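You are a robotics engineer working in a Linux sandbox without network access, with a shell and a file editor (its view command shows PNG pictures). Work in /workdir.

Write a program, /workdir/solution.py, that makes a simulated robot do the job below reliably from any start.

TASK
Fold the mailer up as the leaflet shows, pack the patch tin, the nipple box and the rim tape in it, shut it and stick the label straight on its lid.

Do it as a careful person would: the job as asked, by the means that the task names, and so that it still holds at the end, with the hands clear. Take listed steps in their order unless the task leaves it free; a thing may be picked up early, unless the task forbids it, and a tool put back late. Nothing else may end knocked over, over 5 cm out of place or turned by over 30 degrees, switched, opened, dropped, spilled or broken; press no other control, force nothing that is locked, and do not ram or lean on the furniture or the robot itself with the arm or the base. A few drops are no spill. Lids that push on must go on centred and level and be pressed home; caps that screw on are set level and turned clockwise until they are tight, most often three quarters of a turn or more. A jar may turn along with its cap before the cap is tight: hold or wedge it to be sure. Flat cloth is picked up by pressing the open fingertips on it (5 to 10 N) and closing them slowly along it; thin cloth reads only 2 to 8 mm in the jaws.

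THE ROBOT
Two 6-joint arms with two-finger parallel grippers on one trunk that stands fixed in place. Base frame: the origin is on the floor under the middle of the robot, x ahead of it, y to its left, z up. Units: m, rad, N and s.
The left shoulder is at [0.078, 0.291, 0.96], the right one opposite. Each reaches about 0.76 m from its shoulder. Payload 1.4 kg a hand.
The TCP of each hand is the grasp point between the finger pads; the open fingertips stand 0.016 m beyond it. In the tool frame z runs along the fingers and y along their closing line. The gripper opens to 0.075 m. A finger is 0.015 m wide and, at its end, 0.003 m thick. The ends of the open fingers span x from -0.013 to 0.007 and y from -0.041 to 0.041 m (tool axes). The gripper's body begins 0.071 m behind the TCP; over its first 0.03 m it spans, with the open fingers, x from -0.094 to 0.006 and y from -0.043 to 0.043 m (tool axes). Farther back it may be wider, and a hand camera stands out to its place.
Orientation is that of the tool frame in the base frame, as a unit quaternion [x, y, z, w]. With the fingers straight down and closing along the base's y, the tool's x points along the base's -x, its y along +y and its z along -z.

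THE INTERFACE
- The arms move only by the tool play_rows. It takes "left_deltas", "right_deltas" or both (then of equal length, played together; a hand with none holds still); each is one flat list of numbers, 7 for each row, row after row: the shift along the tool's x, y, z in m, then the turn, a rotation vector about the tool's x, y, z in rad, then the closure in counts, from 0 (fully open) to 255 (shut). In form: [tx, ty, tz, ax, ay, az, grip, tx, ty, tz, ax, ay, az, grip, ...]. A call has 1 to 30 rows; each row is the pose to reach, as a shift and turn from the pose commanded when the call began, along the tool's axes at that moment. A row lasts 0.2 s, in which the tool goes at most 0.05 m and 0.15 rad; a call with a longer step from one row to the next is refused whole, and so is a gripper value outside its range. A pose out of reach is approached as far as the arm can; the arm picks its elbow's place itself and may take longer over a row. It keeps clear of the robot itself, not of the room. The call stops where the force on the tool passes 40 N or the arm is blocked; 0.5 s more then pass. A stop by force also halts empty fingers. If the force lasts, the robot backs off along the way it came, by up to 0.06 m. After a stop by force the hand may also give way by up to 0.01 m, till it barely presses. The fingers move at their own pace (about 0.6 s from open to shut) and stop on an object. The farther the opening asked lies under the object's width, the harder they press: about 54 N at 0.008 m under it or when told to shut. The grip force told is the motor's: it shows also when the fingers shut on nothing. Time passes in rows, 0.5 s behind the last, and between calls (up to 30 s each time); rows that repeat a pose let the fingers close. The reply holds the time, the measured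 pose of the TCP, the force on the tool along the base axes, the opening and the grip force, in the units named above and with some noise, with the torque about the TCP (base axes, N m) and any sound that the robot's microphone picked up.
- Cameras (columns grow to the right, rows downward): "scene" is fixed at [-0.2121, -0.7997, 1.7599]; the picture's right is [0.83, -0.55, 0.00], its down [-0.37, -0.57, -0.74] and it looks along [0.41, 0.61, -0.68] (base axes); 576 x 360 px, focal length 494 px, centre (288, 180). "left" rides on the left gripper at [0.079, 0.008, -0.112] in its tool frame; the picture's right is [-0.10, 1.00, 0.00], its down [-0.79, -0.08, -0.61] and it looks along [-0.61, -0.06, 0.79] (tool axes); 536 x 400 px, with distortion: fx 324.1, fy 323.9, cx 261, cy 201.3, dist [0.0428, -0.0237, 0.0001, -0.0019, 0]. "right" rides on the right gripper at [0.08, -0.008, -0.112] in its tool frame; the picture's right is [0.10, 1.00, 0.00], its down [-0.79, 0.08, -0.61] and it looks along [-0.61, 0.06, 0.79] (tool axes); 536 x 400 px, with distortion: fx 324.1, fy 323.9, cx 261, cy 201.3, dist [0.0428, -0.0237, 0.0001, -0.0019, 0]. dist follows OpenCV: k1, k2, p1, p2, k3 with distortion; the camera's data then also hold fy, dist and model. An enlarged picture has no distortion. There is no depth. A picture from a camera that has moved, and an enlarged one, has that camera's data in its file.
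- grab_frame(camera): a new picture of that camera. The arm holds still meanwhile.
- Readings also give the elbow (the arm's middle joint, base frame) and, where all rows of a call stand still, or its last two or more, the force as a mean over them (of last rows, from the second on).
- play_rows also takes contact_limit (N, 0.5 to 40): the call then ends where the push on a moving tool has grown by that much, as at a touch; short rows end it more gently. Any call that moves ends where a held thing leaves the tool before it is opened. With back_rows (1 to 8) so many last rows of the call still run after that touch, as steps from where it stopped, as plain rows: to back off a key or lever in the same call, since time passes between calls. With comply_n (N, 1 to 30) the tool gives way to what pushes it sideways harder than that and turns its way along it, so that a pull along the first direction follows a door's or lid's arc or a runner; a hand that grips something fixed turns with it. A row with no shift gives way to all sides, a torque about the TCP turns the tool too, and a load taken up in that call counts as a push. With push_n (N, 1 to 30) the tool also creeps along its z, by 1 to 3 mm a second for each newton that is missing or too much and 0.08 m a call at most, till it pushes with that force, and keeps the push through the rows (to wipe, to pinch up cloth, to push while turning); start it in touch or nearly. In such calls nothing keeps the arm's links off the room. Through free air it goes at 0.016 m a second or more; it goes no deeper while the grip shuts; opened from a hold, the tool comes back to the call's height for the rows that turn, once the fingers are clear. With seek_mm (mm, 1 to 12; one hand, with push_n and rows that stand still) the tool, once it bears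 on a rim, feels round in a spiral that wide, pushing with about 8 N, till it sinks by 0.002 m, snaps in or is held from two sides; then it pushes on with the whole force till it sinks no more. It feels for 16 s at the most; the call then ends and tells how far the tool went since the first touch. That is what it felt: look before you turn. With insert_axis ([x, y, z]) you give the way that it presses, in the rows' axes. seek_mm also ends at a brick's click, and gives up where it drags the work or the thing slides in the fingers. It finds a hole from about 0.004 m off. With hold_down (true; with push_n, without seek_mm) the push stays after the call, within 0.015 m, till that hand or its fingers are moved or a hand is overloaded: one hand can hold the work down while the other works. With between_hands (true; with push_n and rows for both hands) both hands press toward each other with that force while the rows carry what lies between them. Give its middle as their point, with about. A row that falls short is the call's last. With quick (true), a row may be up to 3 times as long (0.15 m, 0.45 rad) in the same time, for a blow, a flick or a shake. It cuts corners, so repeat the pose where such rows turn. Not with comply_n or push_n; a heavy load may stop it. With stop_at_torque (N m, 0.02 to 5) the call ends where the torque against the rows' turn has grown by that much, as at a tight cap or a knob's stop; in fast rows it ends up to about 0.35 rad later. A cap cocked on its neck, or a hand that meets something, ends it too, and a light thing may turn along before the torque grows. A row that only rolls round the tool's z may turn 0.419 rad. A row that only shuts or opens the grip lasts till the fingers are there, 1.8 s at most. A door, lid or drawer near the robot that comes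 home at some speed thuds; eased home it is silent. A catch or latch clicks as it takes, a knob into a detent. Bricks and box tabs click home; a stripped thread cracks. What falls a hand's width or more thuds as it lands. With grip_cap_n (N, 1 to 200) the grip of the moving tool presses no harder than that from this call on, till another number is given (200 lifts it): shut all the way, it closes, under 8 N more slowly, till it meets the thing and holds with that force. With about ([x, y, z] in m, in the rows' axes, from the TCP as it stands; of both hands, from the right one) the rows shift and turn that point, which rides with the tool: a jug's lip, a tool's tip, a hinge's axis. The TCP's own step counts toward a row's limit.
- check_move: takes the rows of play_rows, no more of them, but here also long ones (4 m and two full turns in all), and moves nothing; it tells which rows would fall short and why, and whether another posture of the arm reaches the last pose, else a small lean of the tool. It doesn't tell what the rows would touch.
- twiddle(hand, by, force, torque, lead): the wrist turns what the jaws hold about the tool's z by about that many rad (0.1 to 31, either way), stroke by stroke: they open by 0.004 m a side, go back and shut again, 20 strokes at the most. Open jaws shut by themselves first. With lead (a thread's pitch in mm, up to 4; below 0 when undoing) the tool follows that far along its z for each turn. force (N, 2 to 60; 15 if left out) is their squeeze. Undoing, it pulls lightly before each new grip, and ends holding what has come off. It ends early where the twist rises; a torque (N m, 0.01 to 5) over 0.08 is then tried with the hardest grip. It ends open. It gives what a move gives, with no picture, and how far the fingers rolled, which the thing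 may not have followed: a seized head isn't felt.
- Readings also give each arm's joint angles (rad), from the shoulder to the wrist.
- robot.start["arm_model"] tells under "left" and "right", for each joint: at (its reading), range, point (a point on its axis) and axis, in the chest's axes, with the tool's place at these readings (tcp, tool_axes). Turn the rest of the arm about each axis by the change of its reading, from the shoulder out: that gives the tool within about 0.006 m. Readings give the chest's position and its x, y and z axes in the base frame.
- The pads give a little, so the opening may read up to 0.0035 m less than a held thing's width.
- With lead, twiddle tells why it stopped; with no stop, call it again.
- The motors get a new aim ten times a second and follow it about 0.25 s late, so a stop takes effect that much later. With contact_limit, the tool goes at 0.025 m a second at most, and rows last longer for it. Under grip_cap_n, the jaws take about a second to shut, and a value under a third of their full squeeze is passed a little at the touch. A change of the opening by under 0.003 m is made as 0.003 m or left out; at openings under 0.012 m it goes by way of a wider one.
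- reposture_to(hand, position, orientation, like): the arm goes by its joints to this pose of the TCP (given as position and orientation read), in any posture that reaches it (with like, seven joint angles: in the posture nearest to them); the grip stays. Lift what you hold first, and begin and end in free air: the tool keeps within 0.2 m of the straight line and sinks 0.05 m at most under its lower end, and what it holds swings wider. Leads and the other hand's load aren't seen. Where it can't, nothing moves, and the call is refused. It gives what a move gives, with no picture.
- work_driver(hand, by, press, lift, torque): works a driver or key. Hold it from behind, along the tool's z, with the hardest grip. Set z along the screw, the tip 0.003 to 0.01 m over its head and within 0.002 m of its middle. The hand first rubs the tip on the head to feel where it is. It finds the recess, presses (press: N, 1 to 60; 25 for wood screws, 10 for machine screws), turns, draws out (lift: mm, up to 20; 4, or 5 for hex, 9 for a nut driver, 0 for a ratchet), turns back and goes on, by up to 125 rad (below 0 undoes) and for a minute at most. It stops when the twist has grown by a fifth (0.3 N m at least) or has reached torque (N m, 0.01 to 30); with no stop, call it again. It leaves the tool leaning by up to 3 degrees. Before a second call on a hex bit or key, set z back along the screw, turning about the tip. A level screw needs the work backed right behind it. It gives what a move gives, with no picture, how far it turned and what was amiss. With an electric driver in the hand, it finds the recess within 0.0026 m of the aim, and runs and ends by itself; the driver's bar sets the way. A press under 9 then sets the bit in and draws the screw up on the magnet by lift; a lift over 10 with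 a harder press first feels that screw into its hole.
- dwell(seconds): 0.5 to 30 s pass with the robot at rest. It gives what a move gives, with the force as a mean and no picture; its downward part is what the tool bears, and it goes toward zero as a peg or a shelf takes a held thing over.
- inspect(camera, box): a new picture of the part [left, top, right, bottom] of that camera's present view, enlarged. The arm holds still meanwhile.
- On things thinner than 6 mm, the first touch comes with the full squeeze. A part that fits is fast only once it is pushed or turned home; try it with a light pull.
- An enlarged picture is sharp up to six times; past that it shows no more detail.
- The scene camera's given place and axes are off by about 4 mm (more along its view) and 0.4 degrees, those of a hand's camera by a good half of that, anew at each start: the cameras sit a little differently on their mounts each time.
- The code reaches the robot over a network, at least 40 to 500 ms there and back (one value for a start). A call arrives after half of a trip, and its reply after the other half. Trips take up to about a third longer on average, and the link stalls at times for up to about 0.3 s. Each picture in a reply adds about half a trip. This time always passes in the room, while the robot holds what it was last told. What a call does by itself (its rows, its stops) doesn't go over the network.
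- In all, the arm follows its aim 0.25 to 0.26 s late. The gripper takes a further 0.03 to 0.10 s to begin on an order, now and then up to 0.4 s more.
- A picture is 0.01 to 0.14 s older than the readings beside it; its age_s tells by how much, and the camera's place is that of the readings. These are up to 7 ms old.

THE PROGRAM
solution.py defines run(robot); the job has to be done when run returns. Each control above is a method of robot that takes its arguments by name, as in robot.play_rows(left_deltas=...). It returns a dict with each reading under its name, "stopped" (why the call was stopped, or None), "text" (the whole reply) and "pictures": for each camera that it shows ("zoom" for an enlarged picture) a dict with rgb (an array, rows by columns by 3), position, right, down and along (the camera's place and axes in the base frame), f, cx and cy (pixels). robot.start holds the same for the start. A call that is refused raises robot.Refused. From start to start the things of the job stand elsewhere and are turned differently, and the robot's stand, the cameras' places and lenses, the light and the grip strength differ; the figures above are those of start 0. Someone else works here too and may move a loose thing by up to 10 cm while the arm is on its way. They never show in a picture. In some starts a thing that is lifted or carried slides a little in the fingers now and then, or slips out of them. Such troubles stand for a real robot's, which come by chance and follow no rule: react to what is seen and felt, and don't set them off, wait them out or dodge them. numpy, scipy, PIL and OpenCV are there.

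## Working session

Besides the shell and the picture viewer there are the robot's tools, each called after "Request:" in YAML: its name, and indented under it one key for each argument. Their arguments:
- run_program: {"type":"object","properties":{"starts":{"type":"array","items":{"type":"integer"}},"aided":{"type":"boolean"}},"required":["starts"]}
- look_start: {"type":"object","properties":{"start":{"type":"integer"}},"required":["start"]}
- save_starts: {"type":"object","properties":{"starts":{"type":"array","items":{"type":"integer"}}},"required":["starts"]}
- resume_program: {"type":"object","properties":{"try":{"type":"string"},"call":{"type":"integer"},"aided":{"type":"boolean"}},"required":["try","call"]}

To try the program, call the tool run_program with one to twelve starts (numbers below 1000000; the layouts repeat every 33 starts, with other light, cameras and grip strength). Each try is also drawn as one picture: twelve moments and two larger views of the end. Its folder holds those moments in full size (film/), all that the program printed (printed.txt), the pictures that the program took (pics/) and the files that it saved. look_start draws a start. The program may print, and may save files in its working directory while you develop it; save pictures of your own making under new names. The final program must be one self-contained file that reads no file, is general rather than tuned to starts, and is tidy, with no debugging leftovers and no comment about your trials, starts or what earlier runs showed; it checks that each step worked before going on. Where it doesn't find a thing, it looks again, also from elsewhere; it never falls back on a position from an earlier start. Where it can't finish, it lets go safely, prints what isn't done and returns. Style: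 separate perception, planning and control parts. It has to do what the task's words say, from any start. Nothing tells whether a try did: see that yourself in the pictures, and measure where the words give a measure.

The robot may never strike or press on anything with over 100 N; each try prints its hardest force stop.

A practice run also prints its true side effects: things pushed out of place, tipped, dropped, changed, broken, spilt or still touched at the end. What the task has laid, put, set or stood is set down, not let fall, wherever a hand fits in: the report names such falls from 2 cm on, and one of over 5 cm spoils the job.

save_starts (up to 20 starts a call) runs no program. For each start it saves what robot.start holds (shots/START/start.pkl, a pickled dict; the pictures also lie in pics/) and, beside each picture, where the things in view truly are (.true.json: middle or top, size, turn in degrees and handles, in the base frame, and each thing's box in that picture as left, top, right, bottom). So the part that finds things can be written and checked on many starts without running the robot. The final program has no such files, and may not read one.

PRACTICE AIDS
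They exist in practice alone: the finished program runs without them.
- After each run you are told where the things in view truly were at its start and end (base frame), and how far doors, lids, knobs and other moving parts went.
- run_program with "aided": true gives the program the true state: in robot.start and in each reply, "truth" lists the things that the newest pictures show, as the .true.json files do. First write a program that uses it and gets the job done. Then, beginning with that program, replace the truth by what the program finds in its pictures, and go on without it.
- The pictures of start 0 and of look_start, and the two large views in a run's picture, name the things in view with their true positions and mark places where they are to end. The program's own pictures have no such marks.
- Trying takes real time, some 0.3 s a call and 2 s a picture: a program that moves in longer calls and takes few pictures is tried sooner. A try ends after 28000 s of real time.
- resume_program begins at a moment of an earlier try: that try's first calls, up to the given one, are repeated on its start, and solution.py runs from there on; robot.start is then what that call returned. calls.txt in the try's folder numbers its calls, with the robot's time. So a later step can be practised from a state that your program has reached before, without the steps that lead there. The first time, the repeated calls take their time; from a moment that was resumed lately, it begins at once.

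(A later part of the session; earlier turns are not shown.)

```bash
cd /workdir && sed -n 1,290p p/i_strokes.py
```

```text
class Strokes:
    """Candidates for one piece of work by one hand: the same stations, each with its stage of the work,
    the opening and the mailer's shape there, but with other hand poses."""

    def __init__(self, touched, cost=0.0):
        self.touched, self.cost = touched, cost
        self.stations = []

    def add(self, stage, T, opening, shape):
        self.stations.append((stage, T, opening, shape))

    def clearances(self, space, arm, other, floor):
        """Each candidate's least clearance; one that falls under the floor is not followed further."""
        least = np.where(self.cost + np.zeros(len(self.stations[0][1])) < 1, 1.0, -1.0)
        for _, T, opening, shape in self.stations[::4] + self.stations[2::4] + self.stations[1::2]:
            alive = least > floor
            least[~alive] -= 0.001
            if alive.any():
                touched, card = shape.parted(self.touched)
                points = np.vstack([space.fixed(), card[card[:, 2] > space.table + 0.005]])
                least[alive] = np.minimum(least[alive], space.margin(arm, T[alive], opening, points, touched, other))
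        return least


class Stroke:
    """The candidate that was picked."""

    def __init__(self, arm, strokes, index, room, worth):
        self.arm, self.room, self.worth, self.panel, self.hold = arm, room, worth, strokes.touched[0], None
        self.stages, poses, self.openings, self.shapes = zip(*strokes.stations)
        self.poses = np.array([T[index] for T in poses])

    def __getitem__(self, stage):
        return self.poses[[name == stage for name in self.stages]]

    def shapes_in(self, stage):
        return [shape for name, shape in zip(self.stages, self.shapes) if name == stage]

    def opening(self, stage):
        return self.openings[self.stages.index(stage)]

    def swept(self, stage=None):
        """Points that the arm passes, in all stages or in one."""
        stations = zip(self.stages, self.arm.solve(self.poses), self.openings)
        return thinned(np.vstack([arm_points(self.arm, q, opening) for name, q, opening in stations if stage in (None, name)]), 0.02)


def search(space, arm, make, bounds, other=None):
    """The stroke with the most room for its cost that `make` gives for values within the bounds.
    `other` are the points that the other arm takes up, if it is at work."""
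    random, (low, high) = np.random.default_rng(0), np.array(bounds, float).T
    x, floor = random.uniform(low, high, (700, len(low))), -0.004
    for spread in (0.12, 0.06, 0.03, 0.0):
        strokes = make(*x.T)
        room = strokes.clearances(space, arm, other, floor)
        worth = np.minimum(room, 0.016) - strokes.cost + np.minimum(room - 0.006, 0) * 3
        order = np.argsort(-worth)
        stroke, floor = Stroke(arm, strokes, order[0], room[order[0]], worth[order[0]]), max(floor, min(room[order[:6]].min() - 0.002, 0.006))
        stroke.x, stroke.strokes, stroke.index = x[order[0]], strokes, order[0]
        if room.max() < -0.045:
            break
        x = x[np.tile(order[:6], 20)]
        x[6:] = np.clip(x[6:] + spread * (high - low) * random.normal(size=x[6:].shape), low, high)
    return stroke


def course(mailer, *changes, step=12):
    """The shapes on the mailer's way through the changes of its angles."""
    shapes = [mailer]
    for change in changes:
        start = shapes[-1]
        count = int(np.ceil(max(abs(value - start[name]) for name, value in change.items()) / step))
        shapes += [start.bent({name: start[name] + (value - start[name]) * k / count for name, value in change.items()})
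                   for k in range(1, count + 1)]
    return shapes


def thinned(points, cell):
    return points[np.unique(np.round(points / cell).astype(int), axis=0, return_index=True)[1]]


def clasp(x, z, slant, flip):
    """The tool in a panel's frame, with the tips at (x, z) on both faces; it comes in over the free end,
    slanted toward the panel's z by so many degrees. The sign of `flip` tells which way round it is."""
    back = vec(cosd(slant), 0, sind(slant))
    R = axes(-back, np.where(flip < 0, -1, 1)[..., None] * np.cross(back, EY))
    return pose(vec(x, 0, z) - R @ TIP, R)


def prod(x, y, tilt, aside, z, slant, flip):
    """The tool in a crease's frame, closing across the crease. A point at the fingers' ends, `aside` of their middle,
    is at (x, y, z), and the tool stands like a panel that is folded by `tilt`."""
    return shift(x, y, 0) @ turn(EZ, tilt) @ shift(5.5 * MM * np.abs(sind(slant)), -aside, 0) @ clasp(0, z, slant, flip)


def tilted(mailer, right, back, roll):
    """Tool orientations that lean by so many degrees to the mailer's right and back."""
    return mailer.T[:3, :3] @ leaning(np.hypot(right, back), np.degrees(np.arctan2(back, right)), roll)


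def free_edge(name):
    return 69 * MM if kind(name) == "inner" else PANELS[name].length


def pinches(mailer, name, lift, z, slant, flip):
    """One fingertip stands by the crease of a lying panel, the other at its free edge, and the hand rolls over the first."""
    length = free_edge(name) * cosd(mailer[name])
    span = min(OPEN, length + 3 * MM)
    level, C = 90 - np.degrees(CARD / span), mailer.crease(name)
    strokes = Strokes([name], np.abs(slant) * 0.0004 + np.abs(z) * 0.02 + (name == "front") * (np.abs(z) < 0.026))
    stations = [("in", 0.006, 0.02 + free_edge(name) * sind(mailer[name] + 12), 0), ("down", 0.006, 0, 0), ("down", 0, 0, 0)]
    stations += [("roll", 0, 0, roll) for roll in np.linspace(0, lift, 5)] + [("out", 0.006, 0.04, lift)]
    for stage, x, y, roll in stations:
        T = C @ prod(length - span + x, CARD / 2 + y, level + roll, span / 2, z, slant, flip)
        strokes.add(stage, T, span, mailer.bent({name: mailer[name] + roll}))
    return strokes


def turnings(mailer, name, ahead, there, back, along, slant, flip, depth=0.022):
    """The jaws go over a panel's cut edge (so far along it), shut, lead the card through the shapes `there` and `back`,
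    and leave. They come in turned `ahead` of the panel, so that its edge lies on one finger and its face under the other."""
    index = np.flatnonzero((RIM_PANEL == list(PANELS).index(name)) & (RIM_CREASE < 0))
    index = index[(along * (len(index) - 1)).astype(int)]
    rim, outward, way = RIM_POINT[index][:, [0, 2]], RIM_OUTWARD[index][:, [0, 2]], vec(cosd(slant), sind(slant))
    tips = rim - depth * way
    pad = [tips + up * way + across * way[:, ::-1] * [1, -1] for up in (-0.004, 0.6 * depth) for across in (-0.008, 0.008)]
    good = (dot(way, outward) > 0.45) & inside(PANELS[name].shape, np.array(pad)).all(0) & (tips[:, 0] > 0.018)
    strokes, grip, edge = Strokes([name], 1.0 * ~good), clasp(*tips.T, slant, flip), rim[:, 0]
    opening = 0.018 + depth * np.tan(np.radians(abs(ahead))) if ahead else 0.03
    T = mailer.frame(name) @ shift(edge) @ turn(EZ, ahead) @ shift(-edge, (edge - tips[:, 0]) * np.tan(np.radians(ahead)) / 2) @ grip
    strokes.add("in", T @ shift(z=-depth - 0.015), opening, mailer)
    strokes.add("over", T, opening, mailer)
    for stage, shape in [("there", shape) for shape in there] + [("back", shape) for shape in back]:
        T = shape.frame(name) @ grip
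        strokes.add(stage, T, CARD, shape)
    strokes.add("open", T, 0.036, shape)
    strokes.add("out", T @ shift(z=-depth - 0.015), 0.036, shape)
    return strokes


def against(F, outline, T, opening=0.0):
    """The poses T, shifted square to a panel till a finger just touches its outer face;
    also the fingers' points in the panel's frame, with a height of -1 where they are beside it."""
    up, side, share = grid(np.arange(0, 0.06, 0.004), SIDES, (0, 0.5, 1))
    across = side * (opening / 2 + 0.003 + np.maximum(0.17 * up, 0.33 * up - 0.0045))
    local = apply(inv(F) @ T, vec(0.0065 - share * (0.011 + up), across, TIP[2] - up))
    local[..., 1] = np.where(inside(outline, local[..., [0, 2]]), local[..., 1], -1)
    depth = np.maximum(local[..., 1].max(-1), -0.003) + CARD / 2
    return pose(-depth[:, None] * F[..., :3, 1]) @ T, local - (depth[:, None, None] - CARD / 2) * EY


def sweeps(shapes, name, reaches, z, *leans, foot=None):
    """The shut fingers go behind a panel, push on its outer face through the shapes and let it spring back.
    The leans are the tool's (to the right, to the back, roll) at first, and their change on the way. Where it leans over
    the panel, the fingers bear on the free edge. Where the panel stands on a wall that could give way, they slide down
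    to that wall's `foot`, which draws the wall shut."""
    first, change, length = np.array(leans[:3]), np.array(leans[3:]), PANELS[name].length
    strokes = Strokes([name], norm(change.T) * 0.00003 + (name == "front") * (np.abs(z) < 0.026))
    stations = [("there", *pair) for pair in zip(np.linspace(0, 1, len(shapes)), shapes)]
    stations += [("back", *station[1:]) for station in stations[-2::-1] if station[2][name] > sprung(shapes[-1][name]) - 22]
    for stage, share, shape in stations:
        F, R, reach = shape.frame(name), tilted(shape, *(first + share * change)), np.interp(share, (0, 0.6, 1), reaches)
        back = -R[..., 2] @ F[:3, :3]
        ahead = np.degrees(np.arctan2(back[:, 1], back[:, 0])).clip(0) * (foot is None)
        strokes.cost = strokes.cost + 0.00003 * ahead + (ahead > 70)
        if foot is not None:
            height = np.interp(shape[name], (0, 65, 125), (0.012, 0.02, 0.004)) if stage == "there" else 0.005
            z = foot - np.sign(foot) * (height + np.abs(R[:, 2, :2]) @ [0.0055, 0.003])
        F = F @ shift(length) @ turn(EZ, ahead) @ shift(-length)
        T, fingers = against(F, PANELS[name].shape, pose(place(F, vec(reach, 0, z)) - R @ TIP, R))
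        if foot is not None and stage == "there":
            above = np.abs(fingers[..., 2] - z[:, None])
            lever = np.where(fingers[..., 1] > -0.002 - 0.1 * above, above / fingers[..., 0].clip(0.005), 0).max(1)
            strokes.cost = strokes.cost + 0.02 * (lever * max(-cosd(shape[name]), 0.4) - 0.25).clip(0)
        if not share:
            under = pose(-0.009 * F[:, :3, 1]) @ T
            strokes.add("in", pose((length - reach + 0.012) * F[:, :3, 0]) @ under, 0.0, shape)
            strokes.add("under", under, 0.0, shape)
        strokes.add(stage, T, 0.0, shape)
    return strokes


def rolled(side, outer, over):
    """The angles of a side wall whose top and inner wall are bent over by so much together."""
    return {("outer", side): outer, ("top", side): over / 2, ("inner", side): over / 2}


def tipped(mailer, side, angle=7):
    """The mailer raised at one side, about the other side's lower edge."""
    edge = shift(-side * PANELS["base"].length)
    changes = {("outer", -side): max(angle, mailer["outer", -side]), ("outer", side): -3}
    return mailer.bent(changes, mailer.T @ edge @ turn(EY, -side * angle) @ inv(edge))


def outer_face(mailer, C, name, reach):
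    """Where a panel's outer face is, so far from its crease, in the cross-section that a crease's frame C has."""
    return place(inv(C) @ mailer.frame(name), [reach, -CARD / 2, 0])[:2]


def rolls(mailer, side, z, slant, flip):
    """The shut fingers go under the side panel, lift the inner wall and carry it over the outer wall. On the way they open,
    so that one comes to stand behind the outer wall; then they go down to the tabs and close the two walls on each other.
    A side panel that lies on the table is first raised by tipping the mailer."""
    name, C = ("inner", side), mailer.crease(("outer", side))
    strokes = Strokes([name] + [(part, side) for part in ("top", "outer", "front ear", "back ear")], np.abs(slant) * 0.0001 + np.abs(z) * 0.05)
    raised, bent = mailer["outer", side], mailer["top", side] + mailer[name]

    def add(stage, corner, tilt, opening, aside, shape):
        strokes.add(stage, C @ prod(*corner, tilt, aside, z, slant, flip), opening, shape)

    def face(shape, reach):
        return outer_face(shape, C, name, reach)

    if raised < 25:
        start = tipped(mailer, side) if face(mailer, free_edge(name))[1] < 0.025 else mailer
        edge = face(start, free_edge(name))
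        add("in", (edge[0] + 0.012, 0.008), 52, 0.0, 0.003, start)
        add("under", (edge[0] - 0.3 * edge[1] - 0.012, 0.008), 52, 0.0, 0.003, start)
    for outer, over in ((14, 8), (22, 22), (32, 38), (45, 52), (58, 62), (70, 70), (80, 80), (87, 95)):
        over = max(over, min(bent, 110))
        shape, tilt, opening = mailer.bent(rolled(side, outer, over)), np.interp(outer, (30, 70), (52, 62)), np.interp(outer, (45, 68), (0, 0.05))
        way = max(outer + over, tilt + 10)
        corner = face(shape, free_edge(name)) - 0.036 * vec(cosd(way), sind(way))
        if outer > min(raised, 80) - 13:
            if not strokes.stations:
                add("in", corner + 0.045 * vec(cosd(tilt), sind(tilt)), tilt, opening, opening / 2 + 0.003, mailer)
            add("lift" if outer < 20 else "over", corner, tilt, opening, opening / 2 + 0.003, shape)
    for over, reach, tilt in ((115, 0.034, 64), (135, 0.038, 70), (148, 0.048, 80), (156, 0.065, 89), (178, 0.06, 90)):
        shape = mailer.bent(rolled(side, 90, over))
        corner = face(shape, reach)
        opening = (CARD / 2 - corner[0]) / sind(tilt)
        add("over" if over < 170 else "home", corner, tilt, opening, opening / 2, shape)
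    strokes.add("out", shift(z=0.075) @ strokes.stations[-1][1], 0.024, shape)
    return strokes


def crimps(mailer, name, angle, z, slant, flip):
    """The open jaws come from the side, behind a wing. One finger pushes it forward and over, till the other stands
    behind the lid; then they close the wing on the lid as far as the angle."""
    C, strokes = mailer.crease(name), Strokes([name, "lid", "flap"], np.abs(z) * 0.1)
    for fold in [mailer[name] - 12] + [fold for fold in (60, 82, 104, 124, 143, angle) if fold > mailer[name]]:
        x, y = outer_face(mailer.bent({name: fold}), C, name, 0.043)
        opening = y + CARD / 2 + np.interp(fold, (40, 104, 130), (0.025, 0.007, 0))
        T = C @ prod(x, y, 0, opening / 2 + 0.003 * (fold < 90), z, slant, flip)
        if not strokes.stations:
            strokes.add("in", T @ shift(z=-0.04), opening, mailer)
        strokes.add("over", T, opening, mailer.bent({name: max(fold, mailer[name])}))
    strokes.add("out", T @ shift(z=-0.085), 0.058, mailer.bent({name: sprung(angle) - 3}))
    return strokes


def tucks(mailer, z, slant, flip):
    """One fingertip leads the creased flap down and the lid with it, till the other comes to bear on the lid. Together they
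    take the flap in behind the front wall. Then the first lets go and the second pushes the lid shut."""
    C, strokes = mailer.crease("lid"), Strokes(["lid", "flap"], np.abs(z) * 0.2 + np.abs(slant) * 0.0002)
    for lid, flap, tilt in ((0, 0, 0), (12, 68, 0), (20, 84, 0), (27, 100, -3), (33, 117, -5), (49, 117, 11), (65, 117, 27)):
        shape = mailer.bent({"lid": max(lid, mailer["lid"]), "flap": max(flap, mailer["flap"])})
        corner, normal = outer_face(shape, C, "flap", 0.04), vec(-sind(shape["lid"]), cosd(shape["lid"]))
        opening = min(0.06, (normal @ corner + CARD / 2) / cosd(shape["lid"] - tilt) + 0.0004 * (117 - flap))
        T = C @ prod(*corner, tilt, opening / 2, z, slant, flip)
        if not lid:
            strokes.add("in", shift(z=0.03) @ T, opening, mailer)
        strokes.add("over" if flap < 100 else "pinch", T, opening, shape)
    reach = (corner + opening * vec(sind(tilt), -cosd(tilt))) @ vec(cosd(lid), sind(lid))
    for lid, flap, tilt, opening in ((67, 104, 14, 0.054), (70, 102, 5, 0.068), (80, 96, 0, 0.068), (90, 90, 0, 0.068)):
        shape = mailer.bent({"lid": lid, "flap": flap})
        T = C @ prod(*outer_face(shape, C, "lid", reach), tilt, -opening / 2, z, slant, flip)
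        strokes.add("shut", T, opening, shape)
    strokes.add("out", shift(z=0.04) @ T, opening, shape)
    return strokes


def carries(mailer, spare, goal, spins, spin, along, slant, lean, tilt):
    """The jaws take a spare across its sides, turned by one of the `spins` from its x, and set it down at the goal, where they
    close along x and the hand leans toward -y. They may lean aside as they take it, and tilt it on an edge as they set it down."""
    spin = spin if spare.round else np.array(spins)[(spin / 360 * len(spins)).astype(int) % len(spins)]
    width = np.where(spin % 180 == 0, *spare.size[:2])
    R = axes(vec(0, sind(slant), -cosd(slant)), -EY)
    height = 0.004 + 0.0055 * sind(slant) + width / 2 * np.abs(sind(lean))
    grip, wide = shift(z=height) @ pose(vec(0, along, 0) - R @ TIP, R), min(OPEN, spare.size[1 if spins == (90, 270) else 0] + 0.018)
    pick = spare.T @ turn(EZ, spin) @ shift(z=height) @ turn(EY, lean) @ shift(z=-height) @ grip
    edge = shift(np.sign(tilt) * width / 2)
    down = goal @ edge @ turn(EY, tilt) @ inv(edge) @ grip
    nudge, rise = pose(spare.nudge * goal[:3, 1]), shift(z=0.095)
    strokes = Strokes([None], 0.0003 * np.abs(lean) + 0.00015 * np.abs(tilt) + 0.2 * np.abs(along) + 0.0003 * (slant - 35).clip(0))
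    for stage, T, opening in (("in", shift(z=0.045) @ pick, wide), ("pick", pick, wide), ("lift", rise @ pick, width.max()),
                              ("above", pose(-0.04 * goal[:3, 1]) @ rise @ down, width.max()), ("down", rise @ nudge @ down, width.max()),
                              ("down", shift(z=0.05) @ nudge @ down, width.max()), ("down", shift(z=0.004) @ nudge @ down, width.max()),
```

```bash
cd /workdir && sed -n 290,541p p/i_strokes.py
```

```text
                              ("down", shift(z=0.05) @ nudge @ down, width.max()), ("down", shift(z=0.004) @ nudge @ down, width.max()),
                              ("set", down, width.max() + 0.005), ("out", rise @ down, width.max() + 0.005)):
        strokes.add(stage, T, opening, mailer)
    return strokes


def labellings(mailer, label, side, way, across, deep, tilt, roll, laid_tilt, laid_roll, flip):
    """The jaws take a corner of the label that stands out over the feeder's lip, coming from its front turned by `way` to
    its side, and peel it off across its width. They lay it on the lid, far edge first, and keep the corner raised."""
    back = vec(side * sind(way), -cosd(way), 0)
    R = axes(-back, np.where(flip < 0, -1, 1)[..., None] * np.cross(back, EZ))
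    grip, goal = pose(vec(side * (THIRD[0] - across), deep - THIRD[1], 0) - R @ TIP, R), label_place(mailer)
    depth = np.minimum(across / sind(way).clip(0.01), deep / cosd(way).clip(0.01))
    strokes = Strokes([None], 0.6 * (0.014 - depth).clip(0) + 0.00005 * (tilt + roll) + 0.0001 * (laid_tilt + laid_roll))
    T = label @ bent_corner(side, roll, tilt) @ grip
    under = place(inv(label) @ T, TIP)[:, 2] - 0.02 * cosd(tilt) * cosd(roll)
    strokes.cost = strokes.cost + (under + 0.004).clip(0)
    strokes.add("in", pose(0.03 * back @ label[:3, :3].T) @ T, 0.04, mailer)
    for opening in (0.04, 0.02, 0.0):
        strokes.add("take", T, opening, mailer)
    for share, rise in ((0.5, 0.001), (1, 0.003), (1, 0.04), (1, 0.08)):
        strokes.add("peel", shift(z=rise) @ label @ bent_corner(side, roll + share * (32 - roll).clip(0), tilt) @ grip, 0.0, mailer)
    for rows, rise in ((2, 0.05), (2, 0.012), (2, 0), (1, 0), (0, 0)):
        corner = bent_corner(side, laid_roll, laid_tilt)
        far = rows * vec(-side * THIRD[0], THIRD[1], 0)
        T = shift(z=rise) @ goal @ pose(far - place(pose(R=corner[:, :3, :3]), far)) @ corner @ grip
        strokes.add("above" if rise else "lay", T, 0.0, mailer)
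    strokes.add("open", T, 0.008, mailer)
    strokes.add("out", T @ shift(z=-0.035), 0.008, mailer)
    return strokes


def taps(mailer, label, spots, way, opening, slant, flip):
    """Both fingertips come down on the label on the lid, either side of each of these spots on it."""
    strokes = Strokes(["lid", "flap", "front", "back"] + [(part, side) for part in ("wing", "top", "inner", "outer") for side in SIDES], np.abs(slant) * 0.0002)
    for x, y in spots:
        T = label @ shift(x, y) @ turn(EZ, way) @ turn(EX, 90) @ prod(0, 0, 90, 0, 0, slant, flip)
        strokes.add("in", shift(z=0.02) @ T, opening, mailer)
        strokes.add("down", T, opening, mailer)
    return strokes


def grips(mailer, wall, shapes, z, slant, flip):
    """The jaws take the front wall or a finished side wall from above and keep it through the shapes."""
    single = wall == "front"
    touched = [wall] if single else [(part, wall[1]) for part in ("outer", "top", "inner", "front ear", "back ear")]
    strokes = Strokes(touched, np.abs(slant) * 0.0001 + ((np.abs(z) < 0.028) if single else (np.abs(z) > 0.04)))
    grip = shift(y=0 if single else PANELS["top", 1].length / 2) @ clasp(0.048, z, slant, flip)
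    strokes.add("in", mailer.frame(wall) @ shift(0.04) @ grip, 0.036, mailer)
    strokes.add("over", mailer.frame(wall) @ grip, 0.036, mailer)
    for shape in shapes:
        strokes.add("there", shape.frame(wall) @ grip, 0.01, shape)
    strokes.add("out", shape.frame(wall) @ shift(0.04) @ grip, 0.036, shape)
    return strokes


def presses(shapes, x, y, way, slant, flip, opening=0.07):
    """Both open fingertips come down on card that lies flat, either side of (x, y), and stay on it through the shapes."""
    lying = [name for name in PANELS if all(abs(shape[crease]) < 3 for shape in shapes for crease in lineage(name))]
    spot = shift(x, y, CARD / 2) @ turn(EZ, way)
    soles = apply(spot, grid((-0.045, -0.033, 0.033, 0.045), (-0.012, 0.012), [0]).T)
    borne = np.any([inside(PANELS[name].shape, apply(inv(PANELS[name].flat), soles)[..., [0, 2]]) for name in lying], 0).all(1)
    local = spot @ turn(EX, 90) @ prod(0, 0, 90, 0, 0, slant, flip)
    strokes = Strokes(["base"], ~borne + 0.03 * np.hypot(x, y) + np.abs(slant) * 0.0002)
    strokes.add("in", shift(z=0.04) @ shapes[0].T @ local, opening, shapes[0])
    for shape in shapes:
        strokes.add("down", shape.T @ local, opening, shape)
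    return strokes


def holds(shapes, line, x, y, *rest):
    """Presses that keep the mailer in place; the nearer to the line of a push (a point and a way), the better."""
    strokes = presses(shapes, x, y, *rest)
    if line:
        strokes.cost = strokes.cost + 0.1 * np.abs(np.cross(vec(x, y, 0) - line[0], line[1])[:, 2])
    return strokes


class Slide:
    """Plans how the mailer slides over the table between the things. A place is (x, y, heading)."""

    def __init__(self, mailer, space):
        self.things = cKDTree(space.fixed())
        self.shape = thinned(mailer.bent({}, np.eye(4)).points(), 0.02)
        self.start, self.height = np.r_[mailer.T[:2, 3], heading(mailer.T)], mailer.T[2, 3]
        self.nearest = space.front + (0.045 if mailer["front"] > 60 else 0.06)

    def poses(self, places):
        return shift(places[..., 0], places[..., 1], self.height) @ turn(EZ, places[..., 2])

    def lack(self, places, points, wanted=0.02):
        """How much clearance points in the mailer's frame lack at each place."""
        return (wanted - self.things.query(apply(self.poses(places), points), distance_upper_bound=wanted)[0].min(-1, initial=1)).clip(0)

    def places(self, wish, hands):
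        """Free places, those nearest to the wish first; `hands` are the points that the hands will pass at the wished one."""
        places = wish + grid(np.arange(-3, 8) * 0.015, np.arange(-9, 10) * 0.02, np.arange(-7, 8) * 4).T
        places, hands = places[places[:, 0] > self.nearest], apply(inv(self.poses(wish)), hands[hands[:, 2] < self.height + 0.13])
        cost = (((places - wish) / [0.02, 0.04, 8]) ** 2).sum(1) + (self.lack(places, self.shape) / 0.006) ** 4
        return places[np.argsort(cost + (self.lack(places, hands) / 0.004) ** 2)]

    def way(self, goal):
        """Poses from the start to the goal."""
        vias = (self.start + goal) / 2 + grid(np.arange(-3, 4) * 0.02, np.arange(-4, 5) * 0.02, np.arange(-2, 3) * 12).T
        ways = np.concatenate([np.linspace(self.start, vias, 6, False, axis=1), np.linspace(vias, goal, 7, axis=1)], 1)
        length = norm(np.diff(ways, axis=1) * [1, 1, 0.004]).sum(1)
        return self.poses(ways[np.argmin(length + 1000 * (self.lack(ways, self.shape) ** 2).mean(1) + (vias[:, 0] < self.nearest))])


def first(results):
    return next((result for result in results if result), None)


FLIP = (-1, 1)
BACK_EARS, FRONT_EARS = ([(name, -side) for side in SIDES] for name in ("back ear", "front ear"))


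class Planner:
    """Finds a stroke for each piece of work on a given mailer; None where there is none."""

    def __init__(self, space, arms):
        self.space, self.arms, self.need = space, arms, 0.004

    def own(self, name):
        """The arm on a side panel's side, or both for a panel in the middle."""
        return self.arms if isinstance(name, str) else [arm for arm in self.arms if arm.sign == -name[1]]

    def alone(self, makers, bounds, arms=None, other=None):
        found = [search(self.space, arm, make, bounds, other) for make in makers for arm in arms or self.arms]
        return max((stroke for stroke in found if stroke.room > self.need), key=lambda stroke: stroke.worth, default=None)

    def with_hold(self, makers, bounds, arms, pushes=False):
        """A stroke, and in its `hold` a press by the other hand that keeps the mailer in place meanwhile."""
        found = []
        for stroke in filter(None, (self.alone(makers, bounds, [arm]) for arm in arms)):
            tips = place(inv(stroke.shapes[0].T) @ stroke.poses, TIP)
            line = (tips[2], unit((tips[2] - tips[1]) * [1, 1, 0])) if pushes else None
            stroke.hold = self.alone([partial(holds, stroke.shapes[::3], line)], [(-0.19, 0.19), (-0.06, 0.12), (0, 180), (-45, 45), FLIP],
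                                     [arm for arm in self.arms if arm is not stroke.arm], stroke.swept())
            found += [stroke] if stroke.hold else []
        return max(found, key=lambda stroke: stroke.worth + stroke.hold.worth, default=None)

    def shove(self, mailer, way):
        return self.alone([partial(presses, [mailer.bent({}, T) for T in way])], [(-0.04, 0.04), (-0.015, 0.015), (0, 180), (-45, 45), FLIP])

    def pinch(self, mailer, name):
        half = 0.065 if name == "front" else 0.008 if kind(name) == "inner" else 0.012
        return first(self.alone([partial(pinches, mailer, name, lift)], [(-half, half), (-most, most), FLIP], self.own(name))
                     for most, lift in ((10, 55), (10, 45), (20, 45)))

    def front_sweep(self, mailer):
        return self.with_hold([partial(sweeps, course(mailer, {"front": 149}), "front", [0.054] * 3)],
                              [(-0.06, 0.06), (-25, 25), (-35, 0), (-180, 180), (0, 0), (-10, 25), (0, 0)], self.arms, True)

    def leads(self, mailer, name, ways):
        """Each way is an angle ahead and the changes there and back."""
        makers = []
        for ahead, there, back in ways:
            shapes = course(mailer.bent({name: mailer[name] + ahead}), *there)
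            makers.append(partial(turnings, mailer, name, ahead, shapes, course(shapes[-1], *back)))
        return self.alone(makers, [(0, 1), (-100, 100), FLIP], self.own(name))

    def carry(self, mailer, way):
        """Slides the mailer along by its front wall."""
        shapes = [mailer.bent({"front": 90}, T) for T in way]
        return self.alone([partial(turnings, mailer, "front", 0, shapes, shapes[-1:])], [(0, 1), (-45, 45), FLIP])

    def back_lift(self, mailer, ear):
        """Leads the back wall up by its ear."""
        return first(self.leads(mailer, ear, [(20, [{"back": top, ear: last}], [{"back": 0.55 * top - 3}]) for last in (35, 55)])
                     for top in (92, 80, 70, 60) if 0.5 * top > mailer["back"] + 7)

    def back_fold(self, mailer, ear):
        """Leads the back wall on, far past upright; its ear is bent straight so that it passes over the side panel."""
        there = [{"back": 95, ear: 5}, {"back": 146, ear: -20}]
        return self.leads(mailer, ear, [(ahead, there, [{"back": 84, ear: 0}]) for ahead in (-min(20, mailer[ear]), 0)])

    def front_start(self, mailer):
        """The pinch of the front wall, if the sweep can follow it."""
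        return self.front_sweep(mailer.bent({"front": 25})) and self.pinch(mailer, "front")

    def back_start(self, mailer):
        """The pinch of a back ear by which the back wall can then be raised and folded."""
        return first(self.back_fold(mailer.bent({"back": 45, ear: 31}), ear) and self.back_lift(mailer.bent({ear: 21}), ear)
                     and self.pinch(mailer, ear) for ear in BACK_EARS)

    def ear_sweep(self, mailer, ear):
        low = min(PANELS[ear].low, PANELS[ear].high, key=lambda z: place(mailer.frame(ear), z * EZ)[2])
        shapes, side = course(mailer, {ear: 65}, {ear: 145, PANELS[ear].parent: 89}), ear[1]
        return self.with_hold([partial(sweeps, shapes, ear, (0.04, 0.036, 0.042), foot=low + np.sign(low) * 0.0035)],
                              [(0, 0), sorted((0, 50 * side)), (-45, 30), (-180, 180), sorted((-45 * side, 20 * side)), (-50, 30), (-90, 90)],
                              self.own(ear))

    def roll(self, mailer, side):
        """The roll of a side wall. The other hand holds the finished wall; or else the wall that leans out more, upright."""
        ear, wall = ("back ear", -side), ("outer", -side) if mailer["inner", -side] > 80 else "front"
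        by_ear = wall == "front" and mailer["back"] < min(84, mailer["front"])
        upright = mailer.bent({"back": 92} if by_ear else {wall: 90})
        shapes = [upright, tipped(upright, side), upright.bent(rolled(side, 90, 180))]
        make, bounds = ((partial(turnings, mailer, ear, 0, shapes, shapes[-1:]), [(0, 1), (-130, 130), FLIP]) if by_ear else
                        (partial(grips, mailer, wall, shapes), [(-0.07, 0.07), (-45, 45), FLIP]))
        return self.paired(partial(self.alone, [partial(rolls, upright, side)], [(-0.03, 0.03), (-40, 40), FLIP], self.own(("outer", side))),
                           partial(self.alone, [make], bounds, self.own(ear)))

    @staticmethod
    def paired(work, hold):
        """A stroke and its hold, each found with the other in mind."""
        found = []
        for holding in (hold(), None):
            stroke = work(holding and holding.swept("there"))
            if stroke:
                stroke.hold = hold(stroke.swept())
                found += [stroke] if stroke.hold else []
        return max(found, key=lambda stroke: stroke.worth + stroke.hold.worth, default=None)

    def braced(self, mailer, work, arm):
        """The stroke that `work` finds for an arm, while the other hand holds the finished box by a wall."""
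        helper, = (other for other in self.arms if other is not arm)
        walls = [partial(grips, mailer, wall, [mailer.bent({wall: 90})]) for wall in ("front", ("outer", -helper.sign))]
        return self.paired(partial(work, [arm]), partial(self.alone, walls, [(-0.07, 0.07), (-50, 50), FLIP], [helper]))

    def wing_fold(self, mailer, wing):
        shapes = course(mailer, {wing: 96})
        make = partial(turnings, mailer, wing, 0, shapes, course(shapes[-1], {wing: 52}))
        return self.braced(mailer, partial(self.alone, [make], [(0, 1), (-100, 100), FLIP]), *self.own(wing))

    def crimp(self, mailer, wing, angle):
        work = partial(self.alone, [partial(crimps, mailer, wing, angle)], [(-0.015, 0.015), (-60, 60), FLIP])
        return self.braced(mailer, work, *self.own(wing))

    def flap_fold(self, mailer):
        """The lid is leaned back meanwhile, so that the wrist can follow."""
        shapes = course(mailer, {"flap": 106, "lid": -20})
        make = partial(turnings, mailer, "flap", 0, shapes, course(shapes[-1], {"flap": 58, "lid": 0}))
        return first(self.braced(mailer, partial(self.alone, [make], [(0, 1), (-75, 75), FLIP]), arm) for arm in self.arms)

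    def tuck(self, mailer):
        return self.alone([partial(tucks, mailer)], [(-0.03, 0.03), (-35, 35), FLIP])

    def move_spare(self, mailer, spare, goal, spins):
        return self.alone([partial(carries, mailer, spare, goal, spins)], [(0, 360), (-0.008, 0.008) if not spare.round else (0, 0), (0, 55), (-12, 12), (-13, 13)])

    def pack(self, mailer, spare):
        """The lid gives way easily, so the hand may graze it."""
        return self.move_spare(mailer.bent({"lid": mailer["lid"] - 7}), spare, mailer.T @ spare.slot, (spare.spin, spare.spin + 180))

    def labelling(self, mailer, label, sides=SIDES):
        return self.alone([partial(labellings, mailer, label, side) for side in sides],
                          [(0, 90), (0.011, 0.02), (0.006, 0.016), (0, 50), (0, 40), (0, 55), (0, 40), FLIP])

    def taps(self, mailer, label, spots, way, opening, arms=None, other=None):
        return self.alone([partial(taps, mailer, label, spots, way, opening)], [(-50, 50), FLIP], arms, other)
```

```bash
cd /workdir && cat p/k_fold.py p/l_steps.py
```

```text
class Hands(Bench):
    """The ways to move and bend the card."""

    def planned(self, plan, wish=(0.34, 0.03, -90)):
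        """What the plan gives for the mailer where it lies, or else after it was moved to a better place."""
        for _ in range(4):
            stroke = plan(self.planner, self.mailer)
            if stroke:
                return stroke
            self.relocate(plan, np.array(wish))
        raise Trouble("the hands find no room for the work")

    def relocate(self, plan, wish):
        """Slides the mailer to a place near the wished one where the plan has room to spare."""
        mailer, planner, slide = self.mailer, self.planner, Slide(self.mailer, self.space)
        how, work = (planner.carry, partial(self.lead, linger=0)) if mailer["front"] > 60 else (planner.shove, self.shove)
        model = plan(Planner(Space(self.space.table), planner.arms), mailer.bent({}, slide.poses(wish)))
        places = slide.places(wish, np.vstack([np.zeros((0, 3))] + [stroke.swept() for stroke in (model, model and model.hold) if stroke]))
        for need, count in ((0.009, 25), (0.006, 60), (0.004, 120)):
            planner.need = need
            stroke = first(plan(planner, mailer.bent({}, slide.poses(goal))) and how(mailer, slide.way(goal)) for goal in places[:count])
            planner.need = 0.004
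            if stroke:
                return work(stroke)
        raise Trouble("there is no place on the table where the hands reach the work")

    def shove(self, stroke):
        """Presses on the flat card and drags it along."""
        rig, arm, down = self.rig, stroke.arm, stroke["down"]
        tell("shove", stroke)
        drag = 6 * unit(np.gradient(place(down, TIP), axis=0) * [1, 1, 0]) * np.linspace(0.5, 1, len(down))[:, None]
        self.reach(stroke)
        rig.move(arm, down[0], arm.pushing(down[0], -8 * EZ), speed=0.04)
        rig.move(arm, arm.pushing(down, drag - 8 * EZ), speed=0.06, spin=0.3)
        self.mailer = stroke.shapes[-1]
        rig.move(arm, arm.at, shift(z=0.05) @ down[-1])
        self.look()

    def reach(self, stroke):
        """Takes the hand to where the stroke begins; an idle hand that is in its way goes to rest first."""
        arm, T = stroke.arm, stroke.poses
        if self.holder is None and self.space.arm_margin(arm, arm.solve(T), T, max(stroke.openings), self.others(arm)).min() < 0.03:
            self.rest(self.rig.other(arm))
        self.go(arm, T[0], stroke.openings[0])

    @contextlib.contextmanager
    def held(self, hold, force=12):
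        """One hand presses the mailer on the table while the other works."""
        rig, arm, T = self.rig, hold.arm, hold["down"][0]
        tell("hold", hold)
        self.reach(hold)
        rig.move(arm, T, arm.pushing(T, -force * EZ), speed=0.04)
        self.holder = arm
        try:
            yield
        finally:
            self.holder = None
            rig.move(arm, T, hold["in"])

    def pinch(self, stroke):
        """Raises a lying panel: it is squeezed between its edge and its crease, and the hand rolls over."""
        rig, arm, roll, span = self.rig, stroke.arm, stroke["roll"], stroke.opening("in")
        tell("pinch", stroke)
        pivot = min(span / 2 * EY, -span / 2 * EY, key=lambda side: place(roll[-1], side)[2])
        pressed = arm.pushing(roll, -11 * EZ, TIP + pivot * np.r_[0.5, np.ones(len(roll) - 1)][:, None])
        self.reach(stroke)
        rig.move(arm, shift(z=0.004) @ stroke["down"][0], speed=0.05)
        rig.trim(arm, shift(z=0.004) @ stroke["down"][0])
        rig.move(arm, arm.pushing(stroke["down"], -4 * EZ), pressed[0], speed=0.03)
        rig.grip(arm, 0, grip_cap_n=8)
        rig.move(arm, pressed[1:], spin=0.4)
        state(self, arm, "rolled")
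        rig.wait(2)
        rig.move(arm, roll[-1])
        rig.grip(arm, span)
        rig.move(arm, shift(z=0.04) @ arm.aim)
        self.mailer = self.mailer.bent({stroke.panel: sprung(stroke.shapes[-1][stroke.panel])})
        self.look(stroke.panel)

    def sweep(self, stroke, force=5, linger=6):
        """Pushes a panel over with the shut fingers while the other hand holds the mailer."""
        rig, arm, there = self.rig, stroke.arm, stroke["there"]
        tell("sweep", stroke)
        push = np.array([shape.frame(stroke.panel)[:3, 1] for shape in stroke.shapes_in("there")])
        with self.held(stroke.hold):
            self.reach(stroke)
            rig.trim(arm, stroke["in"][0], 0.002)
            rig.move(arm, stroke["under"], there[0], speed=0.04)
            rig.move(arm, arm.pushing(there, push * force * np.linspace(0.2, 1, len(there))[:, None]), speed=0.06)
            state(self, arm, "swept"); shot(self, "swept")
            rig.wait(linger)
            rig.move(arm, stroke["back"])
            rig.move(arm, arm.aim @ shift(z=-0.03))
        self.mailer = self.mailer.bent({stroke.panel: sprung(stroke.shapes_in("there")[-1][stroke.panel])})
        self.look(stroke.panel)

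    def lead(self, stroke, linger=6):
        """Takes a panel by its faces, leads it along the stroke and lets it go."""
        rig, arm = self.rig, stroke.arm
        tell("lead", stroke)
        with self.gripped(stroke.hold) if stroke.hold else contextlib.nullcontext():
            self.reach(stroke)
            rig.trim(arm, stroke["in"][0], 0.002)
            rig.move(arm, stroke["over"], speed=0.04)
            rig.move(arm, stroke["there"][0], opening=0, grip_cap_n=30, speed=0.03)
            rig.move(arm, stroke["there"], speed=0.07, spin=0.5)
            rig.trim(arm, stroke["there"][-1], 0.003)
            state(self, arm, "led"); shot(self, "led")
            if linger:
                rig.wait(linger)
                rig.move(arm, stroke["back"], speed=0.1)
            rig.grip(arm, stroke.opening("open"))
            rig.move(arm, stroke["out"])
        self.mailer = stroke.shapes[-1]
        self.look(*lineage(stroke.panel))

    @contextlib.contextmanager
    def gripped(self, hold):
        """One hand holds the mailer by a wall while the other works."""
        rig, arm = self.rig, hold.arm
        tell("grip", hold)
        self.reach(hold)
        rig.trim(arm, hold["in"][0], 0.002)
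        rig.move(arm, hold["over"], speed=0.04)
        rig.trim(arm, hold["over"][0])
        rig.grip(arm, 0, grip_cap_n=30)
        rig.move(arm, hold["there"][0], speed=0.03, spin=0.3)
        self.holder = arm
        try:
            yield
        finally:
            self.holder = None
            rig.move(arm, hold["there"][-1])
            rig.grip(arm, hold.opening("out"))
            rig.move(arm, hold["out"])

    def follow(self, stroke, *stages, exact=False):
        """Goes through stages in which the jaws' opening changes from station to station."""
        rig, arm, allowance = self.rig, stroke.arm, np.eye(4)
        for name, T, opening in zip(stroke.stages, stroke.poses, stroke.openings):
            if name in stages:
                rows = rig.rows(arm, allowance @ T, 0.06)
                rig.play({arm: rows}, {arm: np.linspace(arm.opening, opening, len(rows) + 1)[1:]}, grip_cap_n=25)
                if exact:
                    allowance = rig.trim(arm, T, 0.002)
                if VERBOSE: state(self, arm, name); shot(self, name, (0, 0, 90), 0.26)

    def roll(self, stroke):
        """Raises a side wall, rolls its top and inner wall over the ears and works the tabs into their slots."""
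        rig, arm, hold, side = self.rig, stroke.arm, stroke.hold, stroke.panel[1]
        tell("roll", stroke)
        (upright, raised, _), home = hold["there"], stroke["home"][0]
        foot = pose(place(home, TIP), self.mailer.T[:3, :3])
        with self.gripped(hold):
            if stroke.shapes[0].T[2, 3] > self.mailer.T[2, 3] + MM:
                rig.move(hold.arm, raised, speed=0.03, spin=0.2)
            self.reach(stroke)
            rig.trim(arm, stroke["in"][0], 0.002)
            if "under" in stroke.stages:
                rig.move(arm, stroke["under"], stroke["lift"], speed=0.04)
            rig.move(hold.arm, hold.arm.pushing(upright, -5 * EZ), speed=0.03, spin=0.2)
            self.follow(stroke, "over")
            state(self, arm); shot(self, "before")
            rig.sounds = []
            rig.move(arm, home, speed=0.02, opening=0, grip_cap_n=50)
            for lean in (-6, 6, -9, 8, -11):
                state(self, arm, "lean"); shot(self, "lean")
                if len(rig.sounds) < 2:
                    rig.move(arm, foot @ turn(EY, side * lean) @ inv(foot) @ home, spin=0.2)
                else: break
            rig.move(arm, home, spin=0.2)
            rig.grip(arm, stroke.opening("out"))
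            rig.move(arm, stroke["out"])
        self.mailer = stroke.shapes[-1] if rig.sounds else self.mailer.bent(rolled(side, 62, 96))
        self.look(*lineage(stroke.panel))

    def crimp(self, stroke):
        """Folds a wing far over, onto the lid, so that it springs back to square."""
        rig, arm = self.rig, stroke.arm
        tell("crimp", stroke)
        with self.gripped(stroke.hold):
            self.reach(stroke)
            rig.trim(arm, stroke["in"][0], 0.002)
            self.follow(stroke, "over")
            rig.wait(3)
            rig.grip(arm, stroke.opening("out"))
            rig.move(arm, stroke["out"], speed=0.06)
        self.mailer = stroke.shapes[-1]
        self.look(stroke.panel)

    def tuck(self, stroke):
        """Brings the lid down with its flap behind the front wall."""
        rig, arm = self.rig, stroke.arm
        tell("tuck", stroke)
        self.reach(stroke)
        rig.trim(arm, stroke["in"][0], 0.002)
        self.follow(stroke, "over", "pinch", "shut", exact=True)
        for force in (4, 8, 14):
            rig.move(arm, arm.pushing(stroke["shut"][-1], -force * EZ), speed=0.02)
            state(self, arm, "press"); shot(self, "press", (0, 0, 90), 0.26)
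        rig.wait(3)
        rig.move(arm, stroke["shut"][-1], stroke["out"])
        self.mailer = stroke.shapes[-1]
        self.look("lid", "flap")

    def transfer(self, stroke, spare):
        """Takes a spare up and sets it down."""
        rig, arm, pick, down = self.rig, stroke.arm, stroke["pick"][0], stroke["set"][0]
        tell("transfer", stroke)
        self.reach(stroke)
        rig.trim(arm, stroke["in"][0], 0.002)
        rig.move(arm, shift(z=0.004) @ pick, speed=0.04)
        rig.trim(arm, pick)
        rig.grip(arm, 0, grip_cap_n=14)
        state(self, arm, "picked"); shot(self, "picked", arm=arm)
        load = apply(inv(pick), spare.points())
        del self.space.things[spare.name]
        rig.move(arm, stroke["lift"])
        arm.load = load
        self.go(arm, stroke["above"][0])
        arm.load = None
        rig.move(arm, stroke["down"][0])
        offset = rig.trim(arm, stroke["down"][0])
        state(self, arm, "above"); shot(self, "above", arm=arm)
        rig.move(arm, offset @ stroke["down"][1:], speed=0.05)
        offset = rig.trim(arm, shift(z=0.004) @ down)
        rig.move(arm, offset @ shift(z=-0.001) @ down, speed=0.02)
        state(self, arm, "set"); shot(self, "set")
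        rig.grip(arm, arm.width + 0.009)
        rig.move(arm, offset @ stroke["out"], speed=0.06)


class Folder(Hands):
    """Folds the mailer up, step by step as the leaflet shows."""

    def until(self, what, done, work, tries=3):
        for _ in range(tries):
            if done():
                return
            work()
        if not done():
            raise Trouble(what)

    def raise_front(self):
        wish = (0.38, 0.02, -90)
        self.until("the front wall does not come off the table", lambda: self.mailer["front"] > 13,
                   lambda: self.pinch(self.planned(Planner.front_start, wish)))
        self.until("the front wall does not stay up", lambda: self.mailer["front"] > 70,
                   lambda: self.sweep(self.planned(Planner.front_sweep, wish)))

    def raise_back(self):
        wish = (0.33, 0.03, -90)

        def ear():
            return max(BACK_EARS, key=lambda name: self.mailer[name])

        self.until("no back ear comes off the table", lambda: self.mailer[ear()] > 13 or self.mailer["back"] > 20,
                   lambda: self.pinch(self.planned(Planner.back_start, wish)))
        self.until("the back wall does not rise", lambda: self.mailer["back"] > 36,
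                   lambda: self.lead(self.planned(partial(Planner.back_lift, ear=ear()), wish)), 4)
        self.until("the back wall does not stay up", lambda: self.mailer["back"] > 70,
                   lambda: self.lead(self.planned(partial(Planner.back_fold, ear=ear()), wish)))

    def turn_ears_in(self):
        for ear in BACK_EARS + FRONT_EARS:
            self.until("an ear does not stay in", lambda: self.mailer[ear] > 62,
                       lambda: self.sweep(self.planned(partial(Planner.ear_sweep, ear=ear), (0.37, 0.02, -90)), 1, 2))

    def roll_sides(self):
        for side in SIDES:
            self.until("a side wall does not click home", lambda: self.mailer["inner", side] > 80,
                       lambda: self.roll(self.planned(partial(Planner.roll, side=side), (0.38, 0.02 * side, -90))))
```

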